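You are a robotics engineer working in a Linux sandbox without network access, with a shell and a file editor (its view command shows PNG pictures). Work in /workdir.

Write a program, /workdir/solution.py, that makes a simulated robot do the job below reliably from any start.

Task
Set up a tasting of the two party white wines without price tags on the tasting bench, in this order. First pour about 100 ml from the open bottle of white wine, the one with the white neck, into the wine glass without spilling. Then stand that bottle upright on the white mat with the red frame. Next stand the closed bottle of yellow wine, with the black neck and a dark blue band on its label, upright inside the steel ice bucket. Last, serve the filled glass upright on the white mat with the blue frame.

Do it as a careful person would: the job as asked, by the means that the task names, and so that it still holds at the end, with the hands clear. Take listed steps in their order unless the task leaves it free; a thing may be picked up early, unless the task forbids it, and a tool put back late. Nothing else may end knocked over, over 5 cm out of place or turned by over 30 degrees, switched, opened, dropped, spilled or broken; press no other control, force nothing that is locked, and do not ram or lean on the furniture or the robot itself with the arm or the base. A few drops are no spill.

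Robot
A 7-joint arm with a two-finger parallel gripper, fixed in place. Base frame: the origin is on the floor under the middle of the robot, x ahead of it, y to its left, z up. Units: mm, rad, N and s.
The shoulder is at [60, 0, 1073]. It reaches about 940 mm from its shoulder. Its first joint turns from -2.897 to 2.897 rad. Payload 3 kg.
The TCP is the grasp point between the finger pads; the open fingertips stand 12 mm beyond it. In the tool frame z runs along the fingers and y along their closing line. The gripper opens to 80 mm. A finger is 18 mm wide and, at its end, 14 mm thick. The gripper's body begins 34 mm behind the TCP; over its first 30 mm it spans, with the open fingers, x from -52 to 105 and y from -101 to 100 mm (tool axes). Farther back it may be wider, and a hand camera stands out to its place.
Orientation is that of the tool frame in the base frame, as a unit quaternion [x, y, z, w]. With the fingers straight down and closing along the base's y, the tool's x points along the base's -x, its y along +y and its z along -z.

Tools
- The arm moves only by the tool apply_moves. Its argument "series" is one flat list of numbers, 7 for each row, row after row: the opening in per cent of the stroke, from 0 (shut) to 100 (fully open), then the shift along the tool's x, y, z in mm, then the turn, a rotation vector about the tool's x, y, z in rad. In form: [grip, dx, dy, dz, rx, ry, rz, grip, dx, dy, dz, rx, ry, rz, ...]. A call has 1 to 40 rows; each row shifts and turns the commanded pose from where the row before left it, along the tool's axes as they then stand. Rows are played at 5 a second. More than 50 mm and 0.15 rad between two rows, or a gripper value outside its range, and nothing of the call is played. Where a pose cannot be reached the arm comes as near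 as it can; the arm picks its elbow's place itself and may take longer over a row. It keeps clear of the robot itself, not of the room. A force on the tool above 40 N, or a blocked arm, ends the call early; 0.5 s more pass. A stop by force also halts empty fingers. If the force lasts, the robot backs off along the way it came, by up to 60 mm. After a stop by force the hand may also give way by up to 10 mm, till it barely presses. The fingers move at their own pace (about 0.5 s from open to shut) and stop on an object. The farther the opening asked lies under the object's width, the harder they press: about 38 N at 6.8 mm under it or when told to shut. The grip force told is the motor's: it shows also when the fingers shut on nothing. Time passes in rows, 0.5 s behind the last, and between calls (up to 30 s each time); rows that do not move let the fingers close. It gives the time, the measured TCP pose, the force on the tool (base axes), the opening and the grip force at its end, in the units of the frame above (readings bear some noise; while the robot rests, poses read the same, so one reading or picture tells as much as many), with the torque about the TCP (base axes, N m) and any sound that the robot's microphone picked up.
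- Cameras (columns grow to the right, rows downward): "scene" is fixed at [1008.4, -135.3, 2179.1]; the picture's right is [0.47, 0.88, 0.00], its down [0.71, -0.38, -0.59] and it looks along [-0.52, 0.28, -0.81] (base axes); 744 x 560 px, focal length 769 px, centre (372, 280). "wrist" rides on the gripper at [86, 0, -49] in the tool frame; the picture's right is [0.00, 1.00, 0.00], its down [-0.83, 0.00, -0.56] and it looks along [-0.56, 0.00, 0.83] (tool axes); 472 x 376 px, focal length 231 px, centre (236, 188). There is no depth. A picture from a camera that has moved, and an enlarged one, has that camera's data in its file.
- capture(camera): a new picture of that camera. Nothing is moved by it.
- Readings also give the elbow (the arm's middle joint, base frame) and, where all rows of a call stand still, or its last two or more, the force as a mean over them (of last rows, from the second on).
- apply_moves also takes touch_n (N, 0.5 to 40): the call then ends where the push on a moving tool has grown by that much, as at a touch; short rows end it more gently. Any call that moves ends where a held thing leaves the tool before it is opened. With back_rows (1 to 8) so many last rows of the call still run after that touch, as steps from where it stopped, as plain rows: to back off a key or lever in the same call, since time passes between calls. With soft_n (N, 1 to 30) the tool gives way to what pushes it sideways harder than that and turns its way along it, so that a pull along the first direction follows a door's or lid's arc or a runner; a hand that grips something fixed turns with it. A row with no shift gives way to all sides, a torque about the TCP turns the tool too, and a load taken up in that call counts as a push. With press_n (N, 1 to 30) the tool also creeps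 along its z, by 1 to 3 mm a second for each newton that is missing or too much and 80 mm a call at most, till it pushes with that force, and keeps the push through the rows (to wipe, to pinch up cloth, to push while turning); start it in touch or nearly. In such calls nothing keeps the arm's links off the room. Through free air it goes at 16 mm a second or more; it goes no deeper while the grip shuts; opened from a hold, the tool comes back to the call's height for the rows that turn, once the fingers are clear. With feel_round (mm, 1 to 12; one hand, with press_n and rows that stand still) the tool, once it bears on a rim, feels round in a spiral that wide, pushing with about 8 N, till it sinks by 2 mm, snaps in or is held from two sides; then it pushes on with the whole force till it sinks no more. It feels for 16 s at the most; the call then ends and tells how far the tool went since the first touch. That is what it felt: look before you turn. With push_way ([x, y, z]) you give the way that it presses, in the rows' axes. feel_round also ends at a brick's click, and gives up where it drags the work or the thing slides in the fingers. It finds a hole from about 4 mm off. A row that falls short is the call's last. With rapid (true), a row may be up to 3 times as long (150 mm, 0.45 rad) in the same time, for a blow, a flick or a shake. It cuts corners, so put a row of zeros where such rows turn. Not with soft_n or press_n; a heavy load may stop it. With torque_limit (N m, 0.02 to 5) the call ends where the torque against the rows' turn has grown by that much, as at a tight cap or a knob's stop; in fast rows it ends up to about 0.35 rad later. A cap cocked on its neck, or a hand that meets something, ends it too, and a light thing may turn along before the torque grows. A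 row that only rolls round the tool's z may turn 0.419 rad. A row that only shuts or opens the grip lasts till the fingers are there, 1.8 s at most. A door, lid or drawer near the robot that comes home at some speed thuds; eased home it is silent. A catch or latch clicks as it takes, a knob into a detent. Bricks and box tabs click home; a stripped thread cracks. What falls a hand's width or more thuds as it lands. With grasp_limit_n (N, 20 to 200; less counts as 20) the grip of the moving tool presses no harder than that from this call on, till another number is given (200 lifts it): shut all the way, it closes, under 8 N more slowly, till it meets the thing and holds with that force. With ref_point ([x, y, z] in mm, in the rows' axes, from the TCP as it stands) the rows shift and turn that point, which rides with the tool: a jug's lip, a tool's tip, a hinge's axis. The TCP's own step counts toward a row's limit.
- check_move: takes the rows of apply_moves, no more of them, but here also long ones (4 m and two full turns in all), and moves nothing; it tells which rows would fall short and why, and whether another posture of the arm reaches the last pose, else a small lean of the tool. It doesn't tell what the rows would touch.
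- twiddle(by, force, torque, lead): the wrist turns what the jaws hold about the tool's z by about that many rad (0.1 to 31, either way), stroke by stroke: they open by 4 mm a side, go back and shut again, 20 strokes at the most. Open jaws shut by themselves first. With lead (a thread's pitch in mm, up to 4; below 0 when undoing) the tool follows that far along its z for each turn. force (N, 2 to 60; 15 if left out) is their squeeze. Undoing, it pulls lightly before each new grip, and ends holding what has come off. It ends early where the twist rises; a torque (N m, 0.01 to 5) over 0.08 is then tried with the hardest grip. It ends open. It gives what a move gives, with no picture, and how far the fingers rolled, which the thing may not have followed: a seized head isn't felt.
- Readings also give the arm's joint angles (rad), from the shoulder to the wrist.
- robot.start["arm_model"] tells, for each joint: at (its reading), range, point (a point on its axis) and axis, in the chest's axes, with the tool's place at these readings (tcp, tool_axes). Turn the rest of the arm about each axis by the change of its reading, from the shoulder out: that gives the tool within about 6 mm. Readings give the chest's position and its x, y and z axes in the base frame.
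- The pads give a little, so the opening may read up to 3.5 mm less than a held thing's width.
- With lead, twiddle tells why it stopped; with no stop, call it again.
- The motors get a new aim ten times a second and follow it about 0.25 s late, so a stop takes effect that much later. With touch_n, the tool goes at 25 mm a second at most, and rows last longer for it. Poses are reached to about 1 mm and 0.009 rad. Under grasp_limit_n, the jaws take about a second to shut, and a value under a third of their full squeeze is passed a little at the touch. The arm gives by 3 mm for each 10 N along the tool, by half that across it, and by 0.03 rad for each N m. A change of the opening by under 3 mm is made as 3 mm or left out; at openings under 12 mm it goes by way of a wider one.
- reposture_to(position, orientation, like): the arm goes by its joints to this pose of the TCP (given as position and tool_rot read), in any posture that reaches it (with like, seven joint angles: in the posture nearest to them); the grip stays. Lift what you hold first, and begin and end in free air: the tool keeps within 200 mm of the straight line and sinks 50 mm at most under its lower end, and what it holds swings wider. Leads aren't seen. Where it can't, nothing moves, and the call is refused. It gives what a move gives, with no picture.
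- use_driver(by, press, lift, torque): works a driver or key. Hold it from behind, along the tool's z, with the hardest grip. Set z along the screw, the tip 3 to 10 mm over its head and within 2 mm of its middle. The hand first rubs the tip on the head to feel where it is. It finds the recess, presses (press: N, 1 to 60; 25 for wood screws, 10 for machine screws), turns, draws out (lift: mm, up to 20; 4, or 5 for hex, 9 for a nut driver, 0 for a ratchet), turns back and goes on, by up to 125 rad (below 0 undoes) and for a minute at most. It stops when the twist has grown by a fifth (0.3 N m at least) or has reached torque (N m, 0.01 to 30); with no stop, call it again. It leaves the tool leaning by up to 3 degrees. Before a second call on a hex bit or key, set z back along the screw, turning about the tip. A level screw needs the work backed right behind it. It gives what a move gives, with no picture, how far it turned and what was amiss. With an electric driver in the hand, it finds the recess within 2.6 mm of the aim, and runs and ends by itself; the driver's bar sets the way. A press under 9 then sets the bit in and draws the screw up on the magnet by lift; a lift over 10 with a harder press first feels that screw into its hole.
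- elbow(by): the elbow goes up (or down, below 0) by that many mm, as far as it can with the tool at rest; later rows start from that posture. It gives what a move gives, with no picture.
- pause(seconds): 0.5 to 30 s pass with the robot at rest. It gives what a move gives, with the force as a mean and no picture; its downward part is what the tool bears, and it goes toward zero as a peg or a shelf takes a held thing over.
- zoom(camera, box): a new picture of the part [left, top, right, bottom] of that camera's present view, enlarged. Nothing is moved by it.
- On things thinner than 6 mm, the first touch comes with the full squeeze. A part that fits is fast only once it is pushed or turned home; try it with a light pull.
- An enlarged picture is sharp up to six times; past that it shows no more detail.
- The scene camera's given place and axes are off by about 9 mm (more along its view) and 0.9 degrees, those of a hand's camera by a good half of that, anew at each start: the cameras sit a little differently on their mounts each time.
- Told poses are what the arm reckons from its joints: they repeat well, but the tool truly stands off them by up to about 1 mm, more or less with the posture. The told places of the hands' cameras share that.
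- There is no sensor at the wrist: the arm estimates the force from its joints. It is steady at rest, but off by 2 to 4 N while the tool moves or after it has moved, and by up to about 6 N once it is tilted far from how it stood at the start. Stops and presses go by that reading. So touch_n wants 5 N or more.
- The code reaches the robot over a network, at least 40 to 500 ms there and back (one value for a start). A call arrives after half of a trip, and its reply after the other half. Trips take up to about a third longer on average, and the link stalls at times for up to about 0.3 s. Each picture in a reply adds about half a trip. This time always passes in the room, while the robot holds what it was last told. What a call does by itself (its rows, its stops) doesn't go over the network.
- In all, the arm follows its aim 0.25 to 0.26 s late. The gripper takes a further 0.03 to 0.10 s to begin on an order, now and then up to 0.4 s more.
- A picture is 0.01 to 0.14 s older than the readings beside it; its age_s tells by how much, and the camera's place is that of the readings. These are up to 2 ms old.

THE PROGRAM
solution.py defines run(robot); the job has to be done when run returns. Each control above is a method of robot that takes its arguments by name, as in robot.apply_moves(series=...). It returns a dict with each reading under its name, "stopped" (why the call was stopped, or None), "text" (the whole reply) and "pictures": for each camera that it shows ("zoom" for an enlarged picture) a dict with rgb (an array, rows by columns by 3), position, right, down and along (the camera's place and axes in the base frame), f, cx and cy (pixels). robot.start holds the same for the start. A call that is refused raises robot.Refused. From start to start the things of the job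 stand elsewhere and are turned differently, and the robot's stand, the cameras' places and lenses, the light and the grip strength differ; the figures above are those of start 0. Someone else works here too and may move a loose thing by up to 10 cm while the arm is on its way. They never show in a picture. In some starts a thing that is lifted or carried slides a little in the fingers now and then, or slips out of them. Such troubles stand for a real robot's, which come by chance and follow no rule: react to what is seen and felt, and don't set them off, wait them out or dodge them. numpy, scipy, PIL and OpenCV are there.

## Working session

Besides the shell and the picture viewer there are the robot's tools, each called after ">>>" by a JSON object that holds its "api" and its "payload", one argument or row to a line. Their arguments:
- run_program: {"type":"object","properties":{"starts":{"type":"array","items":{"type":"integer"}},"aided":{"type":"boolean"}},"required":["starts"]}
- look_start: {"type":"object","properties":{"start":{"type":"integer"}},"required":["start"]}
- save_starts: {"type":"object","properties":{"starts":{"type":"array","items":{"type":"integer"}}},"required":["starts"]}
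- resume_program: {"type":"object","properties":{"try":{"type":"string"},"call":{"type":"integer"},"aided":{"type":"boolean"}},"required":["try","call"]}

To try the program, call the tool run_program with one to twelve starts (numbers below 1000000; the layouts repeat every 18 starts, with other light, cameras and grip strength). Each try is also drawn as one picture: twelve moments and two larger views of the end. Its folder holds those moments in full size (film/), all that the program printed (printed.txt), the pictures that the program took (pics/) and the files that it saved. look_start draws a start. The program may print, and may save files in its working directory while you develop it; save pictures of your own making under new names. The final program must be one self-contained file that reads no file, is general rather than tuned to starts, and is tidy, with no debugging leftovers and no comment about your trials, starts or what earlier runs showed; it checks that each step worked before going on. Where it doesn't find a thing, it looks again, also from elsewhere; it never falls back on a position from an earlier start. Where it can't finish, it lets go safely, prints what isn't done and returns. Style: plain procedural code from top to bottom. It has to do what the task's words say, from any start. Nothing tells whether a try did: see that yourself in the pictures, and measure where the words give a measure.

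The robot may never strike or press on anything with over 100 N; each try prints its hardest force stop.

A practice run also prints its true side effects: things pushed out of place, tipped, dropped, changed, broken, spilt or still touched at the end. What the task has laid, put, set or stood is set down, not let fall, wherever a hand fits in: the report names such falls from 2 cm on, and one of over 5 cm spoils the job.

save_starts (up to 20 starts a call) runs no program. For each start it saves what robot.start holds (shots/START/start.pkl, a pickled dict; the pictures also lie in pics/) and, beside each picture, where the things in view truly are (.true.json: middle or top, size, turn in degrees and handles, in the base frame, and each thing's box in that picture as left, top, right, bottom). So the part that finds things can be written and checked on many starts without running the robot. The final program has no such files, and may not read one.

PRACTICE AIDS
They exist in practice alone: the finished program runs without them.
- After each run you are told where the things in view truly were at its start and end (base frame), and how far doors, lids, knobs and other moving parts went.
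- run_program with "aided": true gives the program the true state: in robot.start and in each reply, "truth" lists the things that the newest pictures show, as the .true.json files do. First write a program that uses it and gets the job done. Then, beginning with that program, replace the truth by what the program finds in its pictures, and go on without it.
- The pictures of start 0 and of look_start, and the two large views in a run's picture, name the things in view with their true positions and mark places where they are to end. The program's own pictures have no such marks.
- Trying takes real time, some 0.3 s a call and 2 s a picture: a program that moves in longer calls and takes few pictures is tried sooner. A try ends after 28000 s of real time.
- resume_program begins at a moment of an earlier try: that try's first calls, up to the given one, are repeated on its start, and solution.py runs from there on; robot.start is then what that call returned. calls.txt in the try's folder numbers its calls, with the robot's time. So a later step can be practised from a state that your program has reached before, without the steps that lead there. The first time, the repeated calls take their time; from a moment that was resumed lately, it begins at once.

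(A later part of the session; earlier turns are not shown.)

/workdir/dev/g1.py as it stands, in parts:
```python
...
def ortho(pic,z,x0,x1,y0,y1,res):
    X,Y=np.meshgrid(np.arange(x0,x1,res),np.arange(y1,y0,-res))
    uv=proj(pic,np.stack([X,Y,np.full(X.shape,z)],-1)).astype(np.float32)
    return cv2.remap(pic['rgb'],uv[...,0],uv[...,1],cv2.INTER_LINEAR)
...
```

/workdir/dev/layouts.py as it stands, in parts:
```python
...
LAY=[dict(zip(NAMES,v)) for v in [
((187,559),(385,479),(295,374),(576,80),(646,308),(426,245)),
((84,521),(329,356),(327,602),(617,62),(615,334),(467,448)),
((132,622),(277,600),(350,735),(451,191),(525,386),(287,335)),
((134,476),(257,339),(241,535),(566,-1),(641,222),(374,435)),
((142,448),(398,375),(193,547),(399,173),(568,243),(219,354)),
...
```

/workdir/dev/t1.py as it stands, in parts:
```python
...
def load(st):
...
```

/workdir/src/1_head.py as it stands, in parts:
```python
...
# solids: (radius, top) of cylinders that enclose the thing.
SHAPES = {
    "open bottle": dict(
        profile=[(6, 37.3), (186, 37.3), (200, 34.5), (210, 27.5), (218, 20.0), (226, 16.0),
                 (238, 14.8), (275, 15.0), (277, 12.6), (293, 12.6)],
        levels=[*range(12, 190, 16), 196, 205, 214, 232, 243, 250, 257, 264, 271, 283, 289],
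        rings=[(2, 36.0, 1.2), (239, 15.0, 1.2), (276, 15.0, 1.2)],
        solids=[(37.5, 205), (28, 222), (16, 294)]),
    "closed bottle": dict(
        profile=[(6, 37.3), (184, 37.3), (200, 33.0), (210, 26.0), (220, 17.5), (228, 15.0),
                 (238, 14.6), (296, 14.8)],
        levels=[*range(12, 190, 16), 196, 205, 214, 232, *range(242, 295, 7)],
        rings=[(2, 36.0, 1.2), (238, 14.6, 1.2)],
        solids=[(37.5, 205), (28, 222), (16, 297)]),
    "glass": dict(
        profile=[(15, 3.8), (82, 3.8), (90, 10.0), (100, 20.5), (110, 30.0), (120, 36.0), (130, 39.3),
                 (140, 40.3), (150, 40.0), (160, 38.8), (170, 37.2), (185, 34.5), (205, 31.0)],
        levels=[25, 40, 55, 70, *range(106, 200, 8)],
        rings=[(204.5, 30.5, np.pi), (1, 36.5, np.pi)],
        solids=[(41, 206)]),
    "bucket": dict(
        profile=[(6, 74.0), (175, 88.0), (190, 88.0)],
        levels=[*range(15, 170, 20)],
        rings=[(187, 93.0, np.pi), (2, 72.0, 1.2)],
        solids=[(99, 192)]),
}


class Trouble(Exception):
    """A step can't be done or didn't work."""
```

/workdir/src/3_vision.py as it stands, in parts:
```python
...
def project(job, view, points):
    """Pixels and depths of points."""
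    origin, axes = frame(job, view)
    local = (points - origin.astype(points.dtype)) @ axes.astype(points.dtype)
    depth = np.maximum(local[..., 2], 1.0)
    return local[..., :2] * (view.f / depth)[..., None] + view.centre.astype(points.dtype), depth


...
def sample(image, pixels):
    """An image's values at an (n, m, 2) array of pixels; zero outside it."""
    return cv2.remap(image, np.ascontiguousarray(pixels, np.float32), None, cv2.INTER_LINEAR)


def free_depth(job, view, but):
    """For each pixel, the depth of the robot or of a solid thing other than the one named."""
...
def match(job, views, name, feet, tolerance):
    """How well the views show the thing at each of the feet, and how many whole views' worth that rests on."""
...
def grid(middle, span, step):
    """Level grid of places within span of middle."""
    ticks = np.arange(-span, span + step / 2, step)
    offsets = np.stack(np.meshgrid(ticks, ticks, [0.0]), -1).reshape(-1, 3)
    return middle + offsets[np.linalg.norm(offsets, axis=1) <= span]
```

```bash
cd /workdir && cat dev/p4.py dev/p5.py dev/p6.py dev/t3.py; ls runs/005_start0 runs/006_start0 runs/006_start0/pics | head -80; cat runs/006_start0/printed.txt | head -60
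```

```text
def run(robot):
    b=Bot(robot,grip=0)
    G=np.array([385,479,930.]); az=np.radians(22)
    lip=np.array([183,11,5.])
    def pose(th,L): 
        R=side_R(az,0,np.radians(th)); return L-R@lip,R
    y=side_R(az)[:,1]
    L=G+[0,0,205+15]-y*10
    for th in np.arange(81,90,1.0):
        b.go(*pose(th,L),tag=f'roll{th}')
        out=[]
        for k in range(5):
            r=b.pause(0.5,show=False); out.append((r['time_s'],r['mean force'][2]))
            if 'sound' in r['text'] or 'heard' in r['text']: print(r['text'])
            if k==0: b.zs(G+[0,0,170],80)
        print('   ',out)
    b.go(*pose(70,L+[0,0,15]),turn=0.08)
    b.pause(1);b.zs(G+[0,0,170],80)
    b.go(*pose(40,L+[0,0,60]-y*40),step=20,turn=0.08)
    b.go(*pose(0,G+[0,0,293+70]-y*170))
    b.pause(1);b.zs(G+[0,0,170],80)
    b.cap('wrist')
    b.save()
def run(robot):
    K=Kin(robot.start); b=Bot(robot)
    B=np.array([187,559,930.]); G=np.array([385,479,930.]); Y=np.array([576,80,930.]); U=np.array([646,308,930.])
    M=[np.array([295,374,932.]),np.array([426,245,932.])]
    def mats():
        pic=b.cap('wrist')
        for m in M:
            u,v=proj(pic,m)
            if 20<u<450 and 20<v<356: zoom_w(b,pic,m,75)
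        return pic
    mats()
    for m in M: b.zs(m,90)
    b.go([380,200,1400],side_R(np.radians(60+180),np.pi/2)); mats()
    b.go([330,480,1400],side_R(np.radians(-60+180),np.pi/2)); mats()
    R=side_R(np.radians(22)); z=R[:,2]
    p=np.array([60,500,1350.]); b.rep(p,R,best_q(K,p,R))
    b.go(B+[0,0,215]-z*170); pic=mats()
    for h in (60,160,250): zoom_w(b,pic,B+[0,0,h],65)
    b.zs(b.p-z*120,200)
    R=side_R(np.radians(0)); z=R[:,2]
    b.go(b.p+[0,-80,0],R)
    b.go(G+[0,0,80]-z*160+[0,-60,0]); pic=mats()
    for h in (50,150): zoom_w(b,pic,G+[0,0,h],65)
    b.zs(b.p-z*120,200)
    R=side_R(np.radians(-20)); z=R[:,2]
    b.go([330,330,1100],R); pic=mats(); zoom_w(b,pic,U+[0,0,100],130)
    b.zs(b.p-z*120,200)
    R=side_R(np.radians(-45)); z=R[:,2]
    b.go(Y+[0,0,215]-z*170,R); pic=mats()
    for h in (60,160,250): zoom_w(b,pic,Y+[0,0,h],65)
    b.zs(b.p-z*120,200)
    b.save()
def run(robot):
    K=Kin(robot.start); b=Bot(robot); b.log.append(('start',b.p,b.R,robot.start))
    M=[np.array(t['centre']) for t in robot.start['truth'] if t['name']=='beer mat']
    C=np.mean(M,0)[:2]; S=np.array([60,0.]); rad=np.arctan2(*(C-S)[::-1])
    def mats():
        pic=b.cap('wrist')
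        for m in M:
            u,v=proj(pic,m)
            if 20<u<450 and 20<v<356: zoom_w(b,pic,m,75)
    for d in (-65,0,65):
        psi=rad+np.radians(d); xy=C-S-150*np.array([np.cos(psi),np.sin(psi)]); xy*=min(1,470/np.linalg.norm(xy))
        b.go([*(xy+S),1370],side_R(psi+np.pi,np.pi/2),still=1,show=False); mats()
    for m in M: b.zs(m,90)
    b.save()
exec(open('dev/t1.py').read().split("if __name__")[0])
tests={'rim':('glass',np.arange(198,211,1.),np.arange(27,36,.5),np.pi),'foot':('glass',np.arange(-2,7,1.),np.arange(32,41,.5),np.pi),
'brim':('bucket',np.arange(178,196,1.),np.arange(84,100,1.),np.pi),'bfoot':('bucket',np.arange(-2,14,1.),np.arange(62,84,1.),1.2),
'mouth':('open bottle',np.arange(286,298,1.),np.arange(8,16,.5),np.pi),'top':('closed bottle',np.arange(290,300,1.),np.arange(6,17,.5),np.pi)}
acc={k:0 for k in tests}; lev={n:0 for n in SHAPES}; dr=np.arange(-6,6.1,1)
for st in range(18,36):
    job,V,Z=load(st); L=LAY[st%18]; V=V[:5]
    job.fix,job.bench,job.at=pickle.load(open(f'dev/cal{st}.pkl','rb'))
    off=np.mean([job.at[n][:2]-L[n] for n in MATS],0)
    for v in V:
        F=edge_field(v,0.8); o,A=frame(job,v)
        def sc(P,N):
            px,d=project(job,v,P); nx,ny=N@A[:,0],N@A[:,1]; e=sample(F,px)
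            return (e[...,0]*(nx*nx-ny*ny)+e[...,1]*2*nx*ny)/(nx*nx+ny*ny+1e-9)
        for k,(n,zs,rs,arc) in tests.items():
            foot=np.array([*(L[n]+off),job.bench]); a=np.arctan2(*(o-foot)[1::-1])+np.linspace(-arc,arc,40)
            zz,rr=np.meshgrid(zs,rs,indexing='ij'); P=foot+rr.reshape(-1,1,1)*heading(a)+zz.reshape(-1,1,1)*UP
            acc[k]=acc[k]+sc(P,np.cross(heading(a+np.pi/2),P-o)).mean(1).reshape(zz.shape)/90
        for n in ('glass','bucket'):
            foot=np.array([[*(L[n]+off),job.bench]]); P,N=outline(n,foot,o); m=2*len(SHAPES[n]['levels']); P,N=P[:,:m],N[:,:m]
            s=sc(P+dr[:,None,None]*N*[1,1,0],np.repeat(N,len(dr),0)); lev[n]=lev[n]+(s[:,:m//2]+s[:,m//2:])/180
for k,(n,zs,rs,arc) in tests.items():
    i,j=np.unravel_index(acc[k].argmax(),acc[k].shape); print(k,zs[i],rs[j],'%.2f'%acc[k].max())
for n in ('glass','bucket'): print(n,[(z,float(dr[i]),round(float(m),2)) for z,i,m in zip(SHAPES[n]['levels'],lev[n].argmax(0),lev[n].max(0))])
runs/005_start0:
calls.txt
film
film.png
log.pkl
pics
printed.txt
solution.py

runs/006_start0:
calls.txt
film
film.png
log.pkl
pics
printed.txt
solution.py

runs/006_start0/pics:
164_scene.json
164_scene.png
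165_zoom.json
165_zoom.png
172_zoom.json
172_zoom.png
180_zoom.json
180_zoom.png
188_zoom.json
188_zoom.png
196_zoom.json
196_zoom.png
203_zoom.json
203_zoom.png
211_zoom.json
211_zoom.png
219_zoom.json
219_zoom.png
226_zoom.json
226_zoom.png
234_zoom.json
234_zoom.png
239_zoom.json
239_zoom.png
240_wrist.json
240_wrist.png
roll81.0 t 141.9 dp [-0.3 -0.7  0.8] dr [-0.002 -0.008 -0.001] F [0.3, -1.5, -11.8] T [-0.04, 0.07, 0.07] w 71.8 38.2 q [1.421, 0.276, -0.003, 1.939, -1.92, 1.152, 0.56]  
    [(143.1, -11.99), (144.6, -11.99), (145.7, -11.99), (146.8, -11.99), (147.9, -11.97)]
roll82.0 t 148.8 dp [-0.1 -0.5  0.6] dr [ 0.005 -0.004 -0.001] F [0.9, -2.9, -11.7] T [0.04, 0.18, 0.15] w 71.8 38.0 q [1.419, 0.272, -0.002, 1.936, -1.916, 1.15, 0.578]  
    [(149.9, -11.82), (151.2, -11.78), (152.3, -11.76), (153.5, -11.76), (154.6, -11.75)]
roll83.0 t 155.4 dp [ 0.1 -0.2  1.1] dr [ 0.     0.002 -0.002] F [1.1, -2.6, -10.8] T [-0.02, 0.25, 0.23] w 71.8 37.9 q [1.415, 0.269, 0.0, 1.93, -1.908, 1.141, 0.581]  
    [(156.5, -10.8), (157.8, -10.73), (158.9, -10.7), (160.0, -10.65), (161.2, -10.64)]
roll84.0 t 162.0 dp [ 0.2 -0.1  0.9] dr [ 0.003 -0.005 -0.002] F [0.2, -3.5, -11.6] T [-0.05, 0.05, 0.31] w 71.8 38.0 q [1.415, 0.265, 0.0, 1.93, -1.911, 1.145, 0.595]  
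    [(163.1, -11.5), (164.4, -11.39), (165.5, -11.37), (166.7, -11.33), (167.8, -11.3)]
roll85.0 t 168.6 dp [-0.1 -0.6  0.6] dr [ 0.002 -0.001 -0.001] F [-0.2, -3.5, -11.6] T [0.03, 0.01, 0.36] w 71.8 38.0 q [1.414, 0.26, 0.002, 1.93, -1.908, 1.141, 0.607]  
    [(169.7, -11.34), (171.0, -11.25), (172.2, -11.18), (173.3, -11.13), (174.4, -11.07)]
roll86.0 t 175.2 dp [0.4 0.2 0.7] dr [ 0.001  0.001 -0.003] F [-0.7, -1.9, -10.9] T [0.04, 0.07, 0.12] w 71.8 37.9 q [1.412, 0.258, 0.003, 1.925, -1.902, 1.138, 0.618]  
    [(176.3, -10.67), (177.6, -10.63), (178.8, -10.55), (179.9, -10.49), (181.0, -10.44)]
roll87.0 t 181.9 dp [-0.   0.   0.8] dr [ 0.004  0.002 -0.003] F [0.3, -2.7, -10.2] T [-0.09, 0.05, 0.19] w 71.8 38.0 q [1.41, 0.253, 0.005, 1.923, -1.901, 1.136, 0.63]  
    [(183.1, -10.2), (184.4, -10.09), (185.5, -10.01), (186.6, -9.94), (187.7, -9.9)]
roll88.0 t 188.6 dp [ 0.  -0.6  1. ] dr [ 0.002 -0.001 -0.002] F [-0.2, -1.9, -11.5] T [0.01, -0.14, 0.23] w 71.8 37.5 q [1.408, 0.248, 0.005, 1.925, -1.901, 1.136, 0.641]  
    [(189.7, -11.22), (191.0, -11.14), (192.1, -11.06), (193.2, -11.0), (194.4, -10.95)]
roll89.0 t 195.2 dp [-0.   0.3  1.9] dr [ 0.004 -0.001 -0.001] F [-0.2, -3.0, -9.7] T [-0.01, 0.09, 0.21] w 71.8 37.9 q [1.407, 0.244, 0.007, 1.918, -1.895, 1.131, 0.651]  
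    [(196.3, -9.34), (197.6, -9.11), (198.8, -9.03), (199.9, -8.96), (201.0, -8.91)]
go t 202.6 dp [ 0.1 -0.2  1.1] dr [ 0.006 -0.003  0.004] F [-0.6, -1.1, -9.8] T [-0.24, -0.02, 0.21] w 71.8 37.9 q [1.473, 0.288, -0.068, 1.967, -1.93, 1.145, 0.424]  
pause t 204.2 dp [ 0.2 -0.3  1.2] dr [ 0.005 -0.     0.002] F [-0.91, -1.38, -9.69] T [-0.23, -0.04, 0.18] w 71.8 37.6 q [1.471, 0.288, -0.068, 1.967, -1.932, 1.143, 0.424]  
go t 206.7 dp [ 0.1 -0.2  1. ] dr [ 0.005  0.    -0.003] F [0.0, -2.2, -7.8] T [-0.08, 0.05, 0.33] w 71.8 38.4 q [1.48, 0.326, -0.08, 2.0, -1.953, 1.166, -0.026]  
go t 208.6 dp [0.1 0.2 1.2] dr [ 0.008  0.003 -0.003] F [0.8, -3.4, -8.8] T [-0.07, 0.08, 0.32] w 71.8 37.9 q [1.489, 0.284, -0.091, 1.977, -1.927, 1.141, -0.787]  
pause t 210.2 dp [0.1 0.5 0.7] dr [ 0.004 -0.001 -0.001] F [0.33, -3.12, -9.26] T [0.07, 0.08, 0.26] w 71.8 37.4 q [1.491, 0.286, -0.091, 1.976, -1.927, 1.143, -0.789]  
```

View /workdir/start0/pics/000_scene.png

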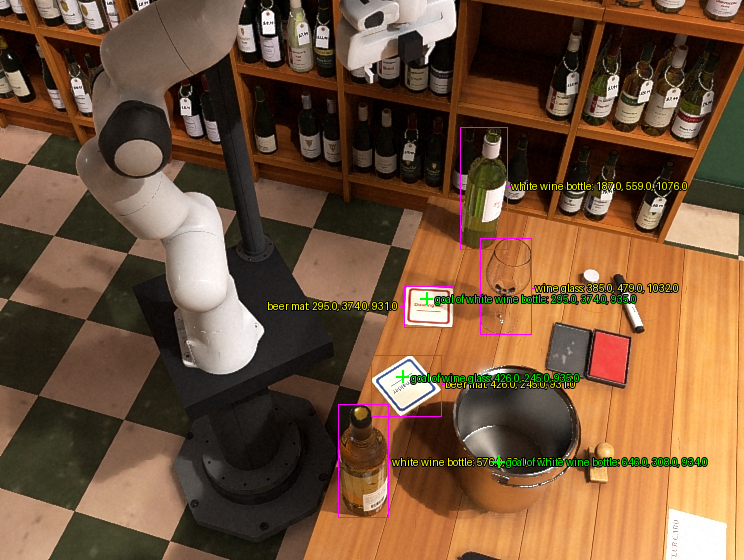

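View /workdir/start0/pics/000_wrist.png

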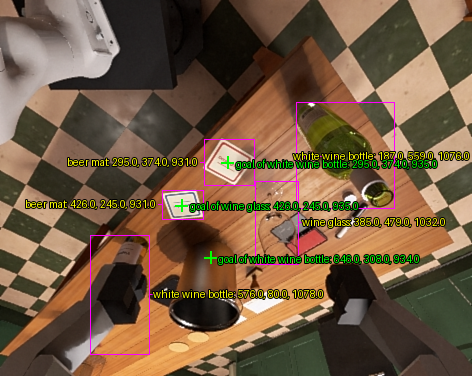

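```bash
cd /workdir && python - <<'E'
import re
s=open('src/1_head.py').read()
a=s.index('SHAPES = {'); b=s.index('class Trouble')
s=s[:a]+'''SHAPES = {
    "bucket": dict(
        profile=[(0, 77.5), (175, 88.7), (190, 89.0)],
        levels=[*range(15, 170, 20)],
        rings=[(189, 90.0, np.pi), (0, 78.0, 1.2)],
        solids=[(104, 192)]),
    "open bottle": dict(
        profile=[(6, 37.3), (186, 37.3), (200, 34.5), (210, 27.5), (218, 20.0), (226, 16.0),
                 (238, 14.8), (275, 15.0), (277, 12.6), (293, 12.6)],
        levels=[*range(12, 190, 16), 196, 205, 214, 232, 243, 250, 257, 264, 271, 283, 289],
        rings=[(2, 36.0, 1.2), (239, 15.0, 1.2), (276, 15.0, 1.2), (293, 12.0, np.pi)],
        solids=[(37.5, 205), (28, 222), (16, 294)]),
    "closed bottle": dict(
        profile=[(6, 37.3), (184, 37.3), (200, 33.0), (210, 26.0), (220, 17.5), (228, 15.0),
                 (238, 14.6), (296, 14.8)],
        levels=[*range(12, 190, 16), 196, 205, 214, 232, *range(242, 295, 7)],
        rings=[(2, 36.0, 1.2), (238, 14.6, 1.2), (296, 11.5, np.pi)],
        solids=[(37.5, 205), (28, 222), (16, 297)]),
    "glass": dict(
        profile=[(15, 3.8), (82, 3.8), (90, 10.0), (100, 20.0), (110, 29.0), (120, 35.0), (130, 38.5),
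                 (140, 39.8), (150, 39.4), (160, 38.2), (170, 37.0), (185, 35.0), (205, 31.5)],
        levels=[*range(114, 200, 8)],
        rings=[(205, 31.0, np.pi)],
        solids=[(41, 206)]),
}


'''+s[b:]
open('src/1_head.py','w').write(s)
E
cat > dev/t2.py <<'E'
exec(open('dev/t1.py').read().split("if __name__")[0])
for st in range(18,36):
    job,V,Z=load(st); L=LAY[st%18]; t=time.time(); V=V[:5]
    job.fix,job.bench,job.at=pickle.load(open(f'dev/cal{st}.pkl','rb'))
    G0=grid((job.at['red mat']+job.at['blue mat'])/2,650,5); d=np.hypot(G0[:,0]-60,G0[:,1]); G0=G0[(d>280)&(d<900)]
    out=[]
    for n in SHAPES:
        G=G0
        for m,f in job.at.items():
            if m in SHAPES: G=G[np.linalg.norm(G-f,axis=1)>SHAPES[m]['profile'][0][1]+37]
        tot,seen=match(job,V,n,G,2.0); sc=tot/(seen+1)
        e=np.linalg.norm(G[:,:2]-L[n],axis=1); i=np.argmax(sc*(e<12)); j=np.argmax(sc*(e>30))
        out.append(f'{n[:3]} {sc[i]:.2f}/{sc[j]:.2f}@{e[j]:.0f} s{seen[i]:.1f} {(G[i,:2]-L[n]).round().astype(int)}')
        job.at[n]=G[i]
    print(st,' | '.join(out),'%.0fs'%(time.time()-t),flush=True)
E
python dev/t2.py; python - <<'E'
import json
d=json.load(open('/workdir/shots/0/pics/000_scene.true.json')) if __import__('os').path.exists('/workdir/shots/0/pics/000_scene.true.json') else None
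print(d)
E
find shots/0 -type f
```

```text
18 buc 0.55/0.20@32 s4.5 [0 2] | ope 0.52/0.27@617 s3.6 [-1  1] | clo 0.60/0.21@767 s3.9 [0 0] | gla 0.43/0.28@432 s4.0 [1 1] 6s
19 buc 0.56/0.22@30 s4.3 [4 0] | ope 0.45/0.27@707 s2.3 [ 5 -2] | clo 0.49/0.19@979 s2.2 [ 2 -3] | gla 0.48/0.22@586 s4.4 [ 0 -2] 5s
20 buc 0.59/0.21@31 s4.6 [-2 -1] | ope 0.45/0.22@538 s4.0 [ 1 -2] | clo 0.52/0.25@31 s2.7 [ 2 -1] | gla 0.53/0.22@540 s4.8 [1 0] 6s
21 buc 0.50/0.24@979 s3.2 [ 2 -3] | ope 0.50/0.26@642 s4.8 [-1 -2] | clo 0.54/0.24@34 s2.4 [2 0] | gla 0.55/0.31@587 s4.7 [1 0] 6s
22 buc 0.47/0.22@30 s3.1 [2 2] | ope 0.48/0.21@380 s4.0 [-2 -3] | clo 0.61/0.26@32 s3.2 [-4 -3] | gla 0.41/0.22@670 s4.8 [-3  0] 6s
23 buc 0.57/0.22@898 s4.5 [ 1 -2] | ope 0.50/0.25@504 s4.0 [ 2 -1] | clo 0.58/0.21@35 s2.9 [ 1 -1] | gla 0.45/0.24@568 s4.0 [ 1 -2] 5s
24 buc 0.57/0.18@31 s4.0 [ 2 -1] | ope 0.62/0.23@433 s4.7 [ 1 -1] | clo 0.54/0.24@34 s2.6 [1 1] | gla 0.59/0.29@399 s4.7 [2 0] 5s
25 buc 0.52/0.22@31 s3.9 [4 1] | ope 0.48/0.22@523 s4.6 [3 3] | clo 0.64/0.29@32 s3.2 [ 4 -1] | gla 0.40/0.26@673 s4.9 [1 1] 6s
26 buc 0.56/0.23@30 s4.1 [0 0] | ope 0.57/0.22@386 s4.9 [-1 -1] | clo 0.67/0.19@559 s3.9 [-2 -1] | gla 0.48/0.22@473 s5.0 [-2 -3] 6s
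27 buc 0.56/0.23@31 s4.2 [1 0] | ope 0.57/0.19@435 s4.9 [-1  2] | clo 0.48/0.15@31 s2.8 [-5 -3] | gla 0.51/0.25@539 s4.9 [-4  0] 6s
28 buc 0.56/0.18@30 s4.3 [3 1] | ope 0.53/0.24@575 s4.9 [0 1] | clo 0.48/0.17@772 s1.6 [ 0 -3] | gla 0.35/0.30@458 s4.9 [ 2 -3] 6s
29 buc 0.45/0.30@33 s4.2 [9 8] | ope 0.57/0.22@547 s5.0 [ 1 -1] | clo 0.55/0.17@791 s2.4 [-1 -1] | gla 0.53/0.25@331 s4.7 [ 2 -2] 6s
30 buc 0.58/0.23@32 s4.1 [ 1 -2] | ope 0.47/0.25@583 s3.9 [0 2] | clo 0.53/0.30@32 s2.7 [ 2 -2] | gla 0.54/0.25@467 s4.2 [1 1] 6s
31 buc 0.56/0.18@34 s4.5 [ 2 -2] | ope 0.54/0.21@713 s3.1 [-1  1] | clo 0.46/0.16@32 s1.9 [-2 -4] | gla 0.48/0.24@679 s5.0 [-1 -1] 6s
32 buc 0.55/0.19@882 s4.3 [4 0] | ope 0.42/0.20@599 s4.9 [-1  3] | clo 0.50/0.21@777 s2.4 [1 2] | gla 0.48/0.25@417 s4.7 [ 1 -1] 5s
33 buc 0.57/0.23@32 s4.4 [-2  2] | ope 0.43/0.23@480 s3.9 [-1  2] | clo 0.63/0.29@31 s3.1 [-4  3] | gla 0.46/0.25@443 s3.9 [1 0] 6s
34 buc 0.53/0.24@917 s4.4 [ 1 -2] | ope 0.43/0.21@529 s4.9 [ 1 -2] | clo 0.60/0.22@31 s2.6 [-1 -1] | gla 0.36/0.24@482 s4.9 [ 2 -1] 6s
35 buc 0.54/0.19@31 s4.1 [-4 -1] | ope 0.50/0.24@524 s4.3 [1 1] | clo 0.59/0.16@667 s3.5 [-2 -2] | gla 0.51/0.24@529 s4.8 [ 0 -2] 5s
{'time_s': 0.0, 'things': [{'name': 'white wine bottle', 'centre': [187.0, 559.0, 1076.0], 'size': [75.0, 75.0, 293.0], 'yaw': 136.0, 'tilt': 0, 'foot_top_z': [930.0, 1223.0], 'box': [460, 127, 507, 249]}, {'name': 'wine glass', 'centre': [385.0, 479.0, 1032.0], 'size': [81.0, 79.0, 205.0], 'yaw': -102.0, 'tilt': 0, 'foot_top_z': [930.0, 1135.0], 'handles': [[385.0, 479.0, 988.0]], 'box': [480, 238, 531, 334]}, {'name': 'beer mat', 'centre': [295.0, 374.0, 931.0], 'size': [94.0, 94.0, 2.0], 'yaw': 57.0, 'tilt': 0, 'foot_top_z': [930.0, 932.0], 'box': [404, 286, 453, 327]}, {'name': 'white wine bottle',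 'centre': [576.0, 80.0, 1078.0], 'size': [75.0, 75.0, 296.0], 'yaw': -79.0, 'tilt': 0, 'foot_top_z': [930.0, 1226.0], 'box': [338, 404, 388, 517]}, {'name': 'ice bucket', 'top': [646.0, 308.0, 934.0], 'size': [116.0, 116.0], 'yaw': 132.0}, {'name': 'beer mat', 'centre': [426.0, 245.0, 931.0], 'size': [94.0, 94.0, 2.0], 'yaw': -83.0, 'tilt': 0, 'foot_top_z': [930.0, 932.0], 'box': [371, 355, 441, 416]}]}
shots/0/start.pkl
shots/0/pics/000_wrist.true.json
shots/0/pics/000_scene.png
shots/0/pics/000_wrist.json
shots/0/pics/000_scene.json
shots/0/pics/000_scene.true.json
shots/0/pics/000_wrist.png
```

```bash
cd /workdir && cat > dev/t4.py <<'E'
exec(open('dev/t1.py').read().split("if __name__")[0])
ims=[]
for st in range(18,36):
    job,V,Z=load(st); L=LAY[st%18]
    job.fix,job.bench,job.at=pickle.load(open(f'dev/cal{st}.pkl','rb'))
    x,y=np.meshgrid(np.arange(-200,1050,4.),np.arange(1000,-500,-4.)); P=np.stack([x,y,0*x+930],-1)
    px,d=project(job,V[1],P); im=sample(V[1].rgb,px)
    for v in V[2:5]:
        px,d=project(job,v,P); w=sample(v.rgb,px); m=(im.sum(-1)==0)&(sample(free_depth(job,v,''),px)>d); im[m]=w[m]
    im=im.astype(np.uint8).copy()
    f=lambda p:(int((p[0]+200)/4),int((1000-p[1])/4))
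    for r in (400,600,800): cv2.circle(im,f((60,0)),r//4,(0,255,255),1)
    for n,p in L.items(): cv2.circle(im,f(p),4,(255,0,255),-1)
    cv2.putText(im,str(st%18),(5,20),0,0.7,(255,255,255),2); ims.append(im)
cv2.imwrite('pics/ortho.png',np.vstack([np.hstack(ims[i:i+6]) for i in (0,6,12)])[...,::-1])
E
python dev/t4.py
```

```text
(no output)
```

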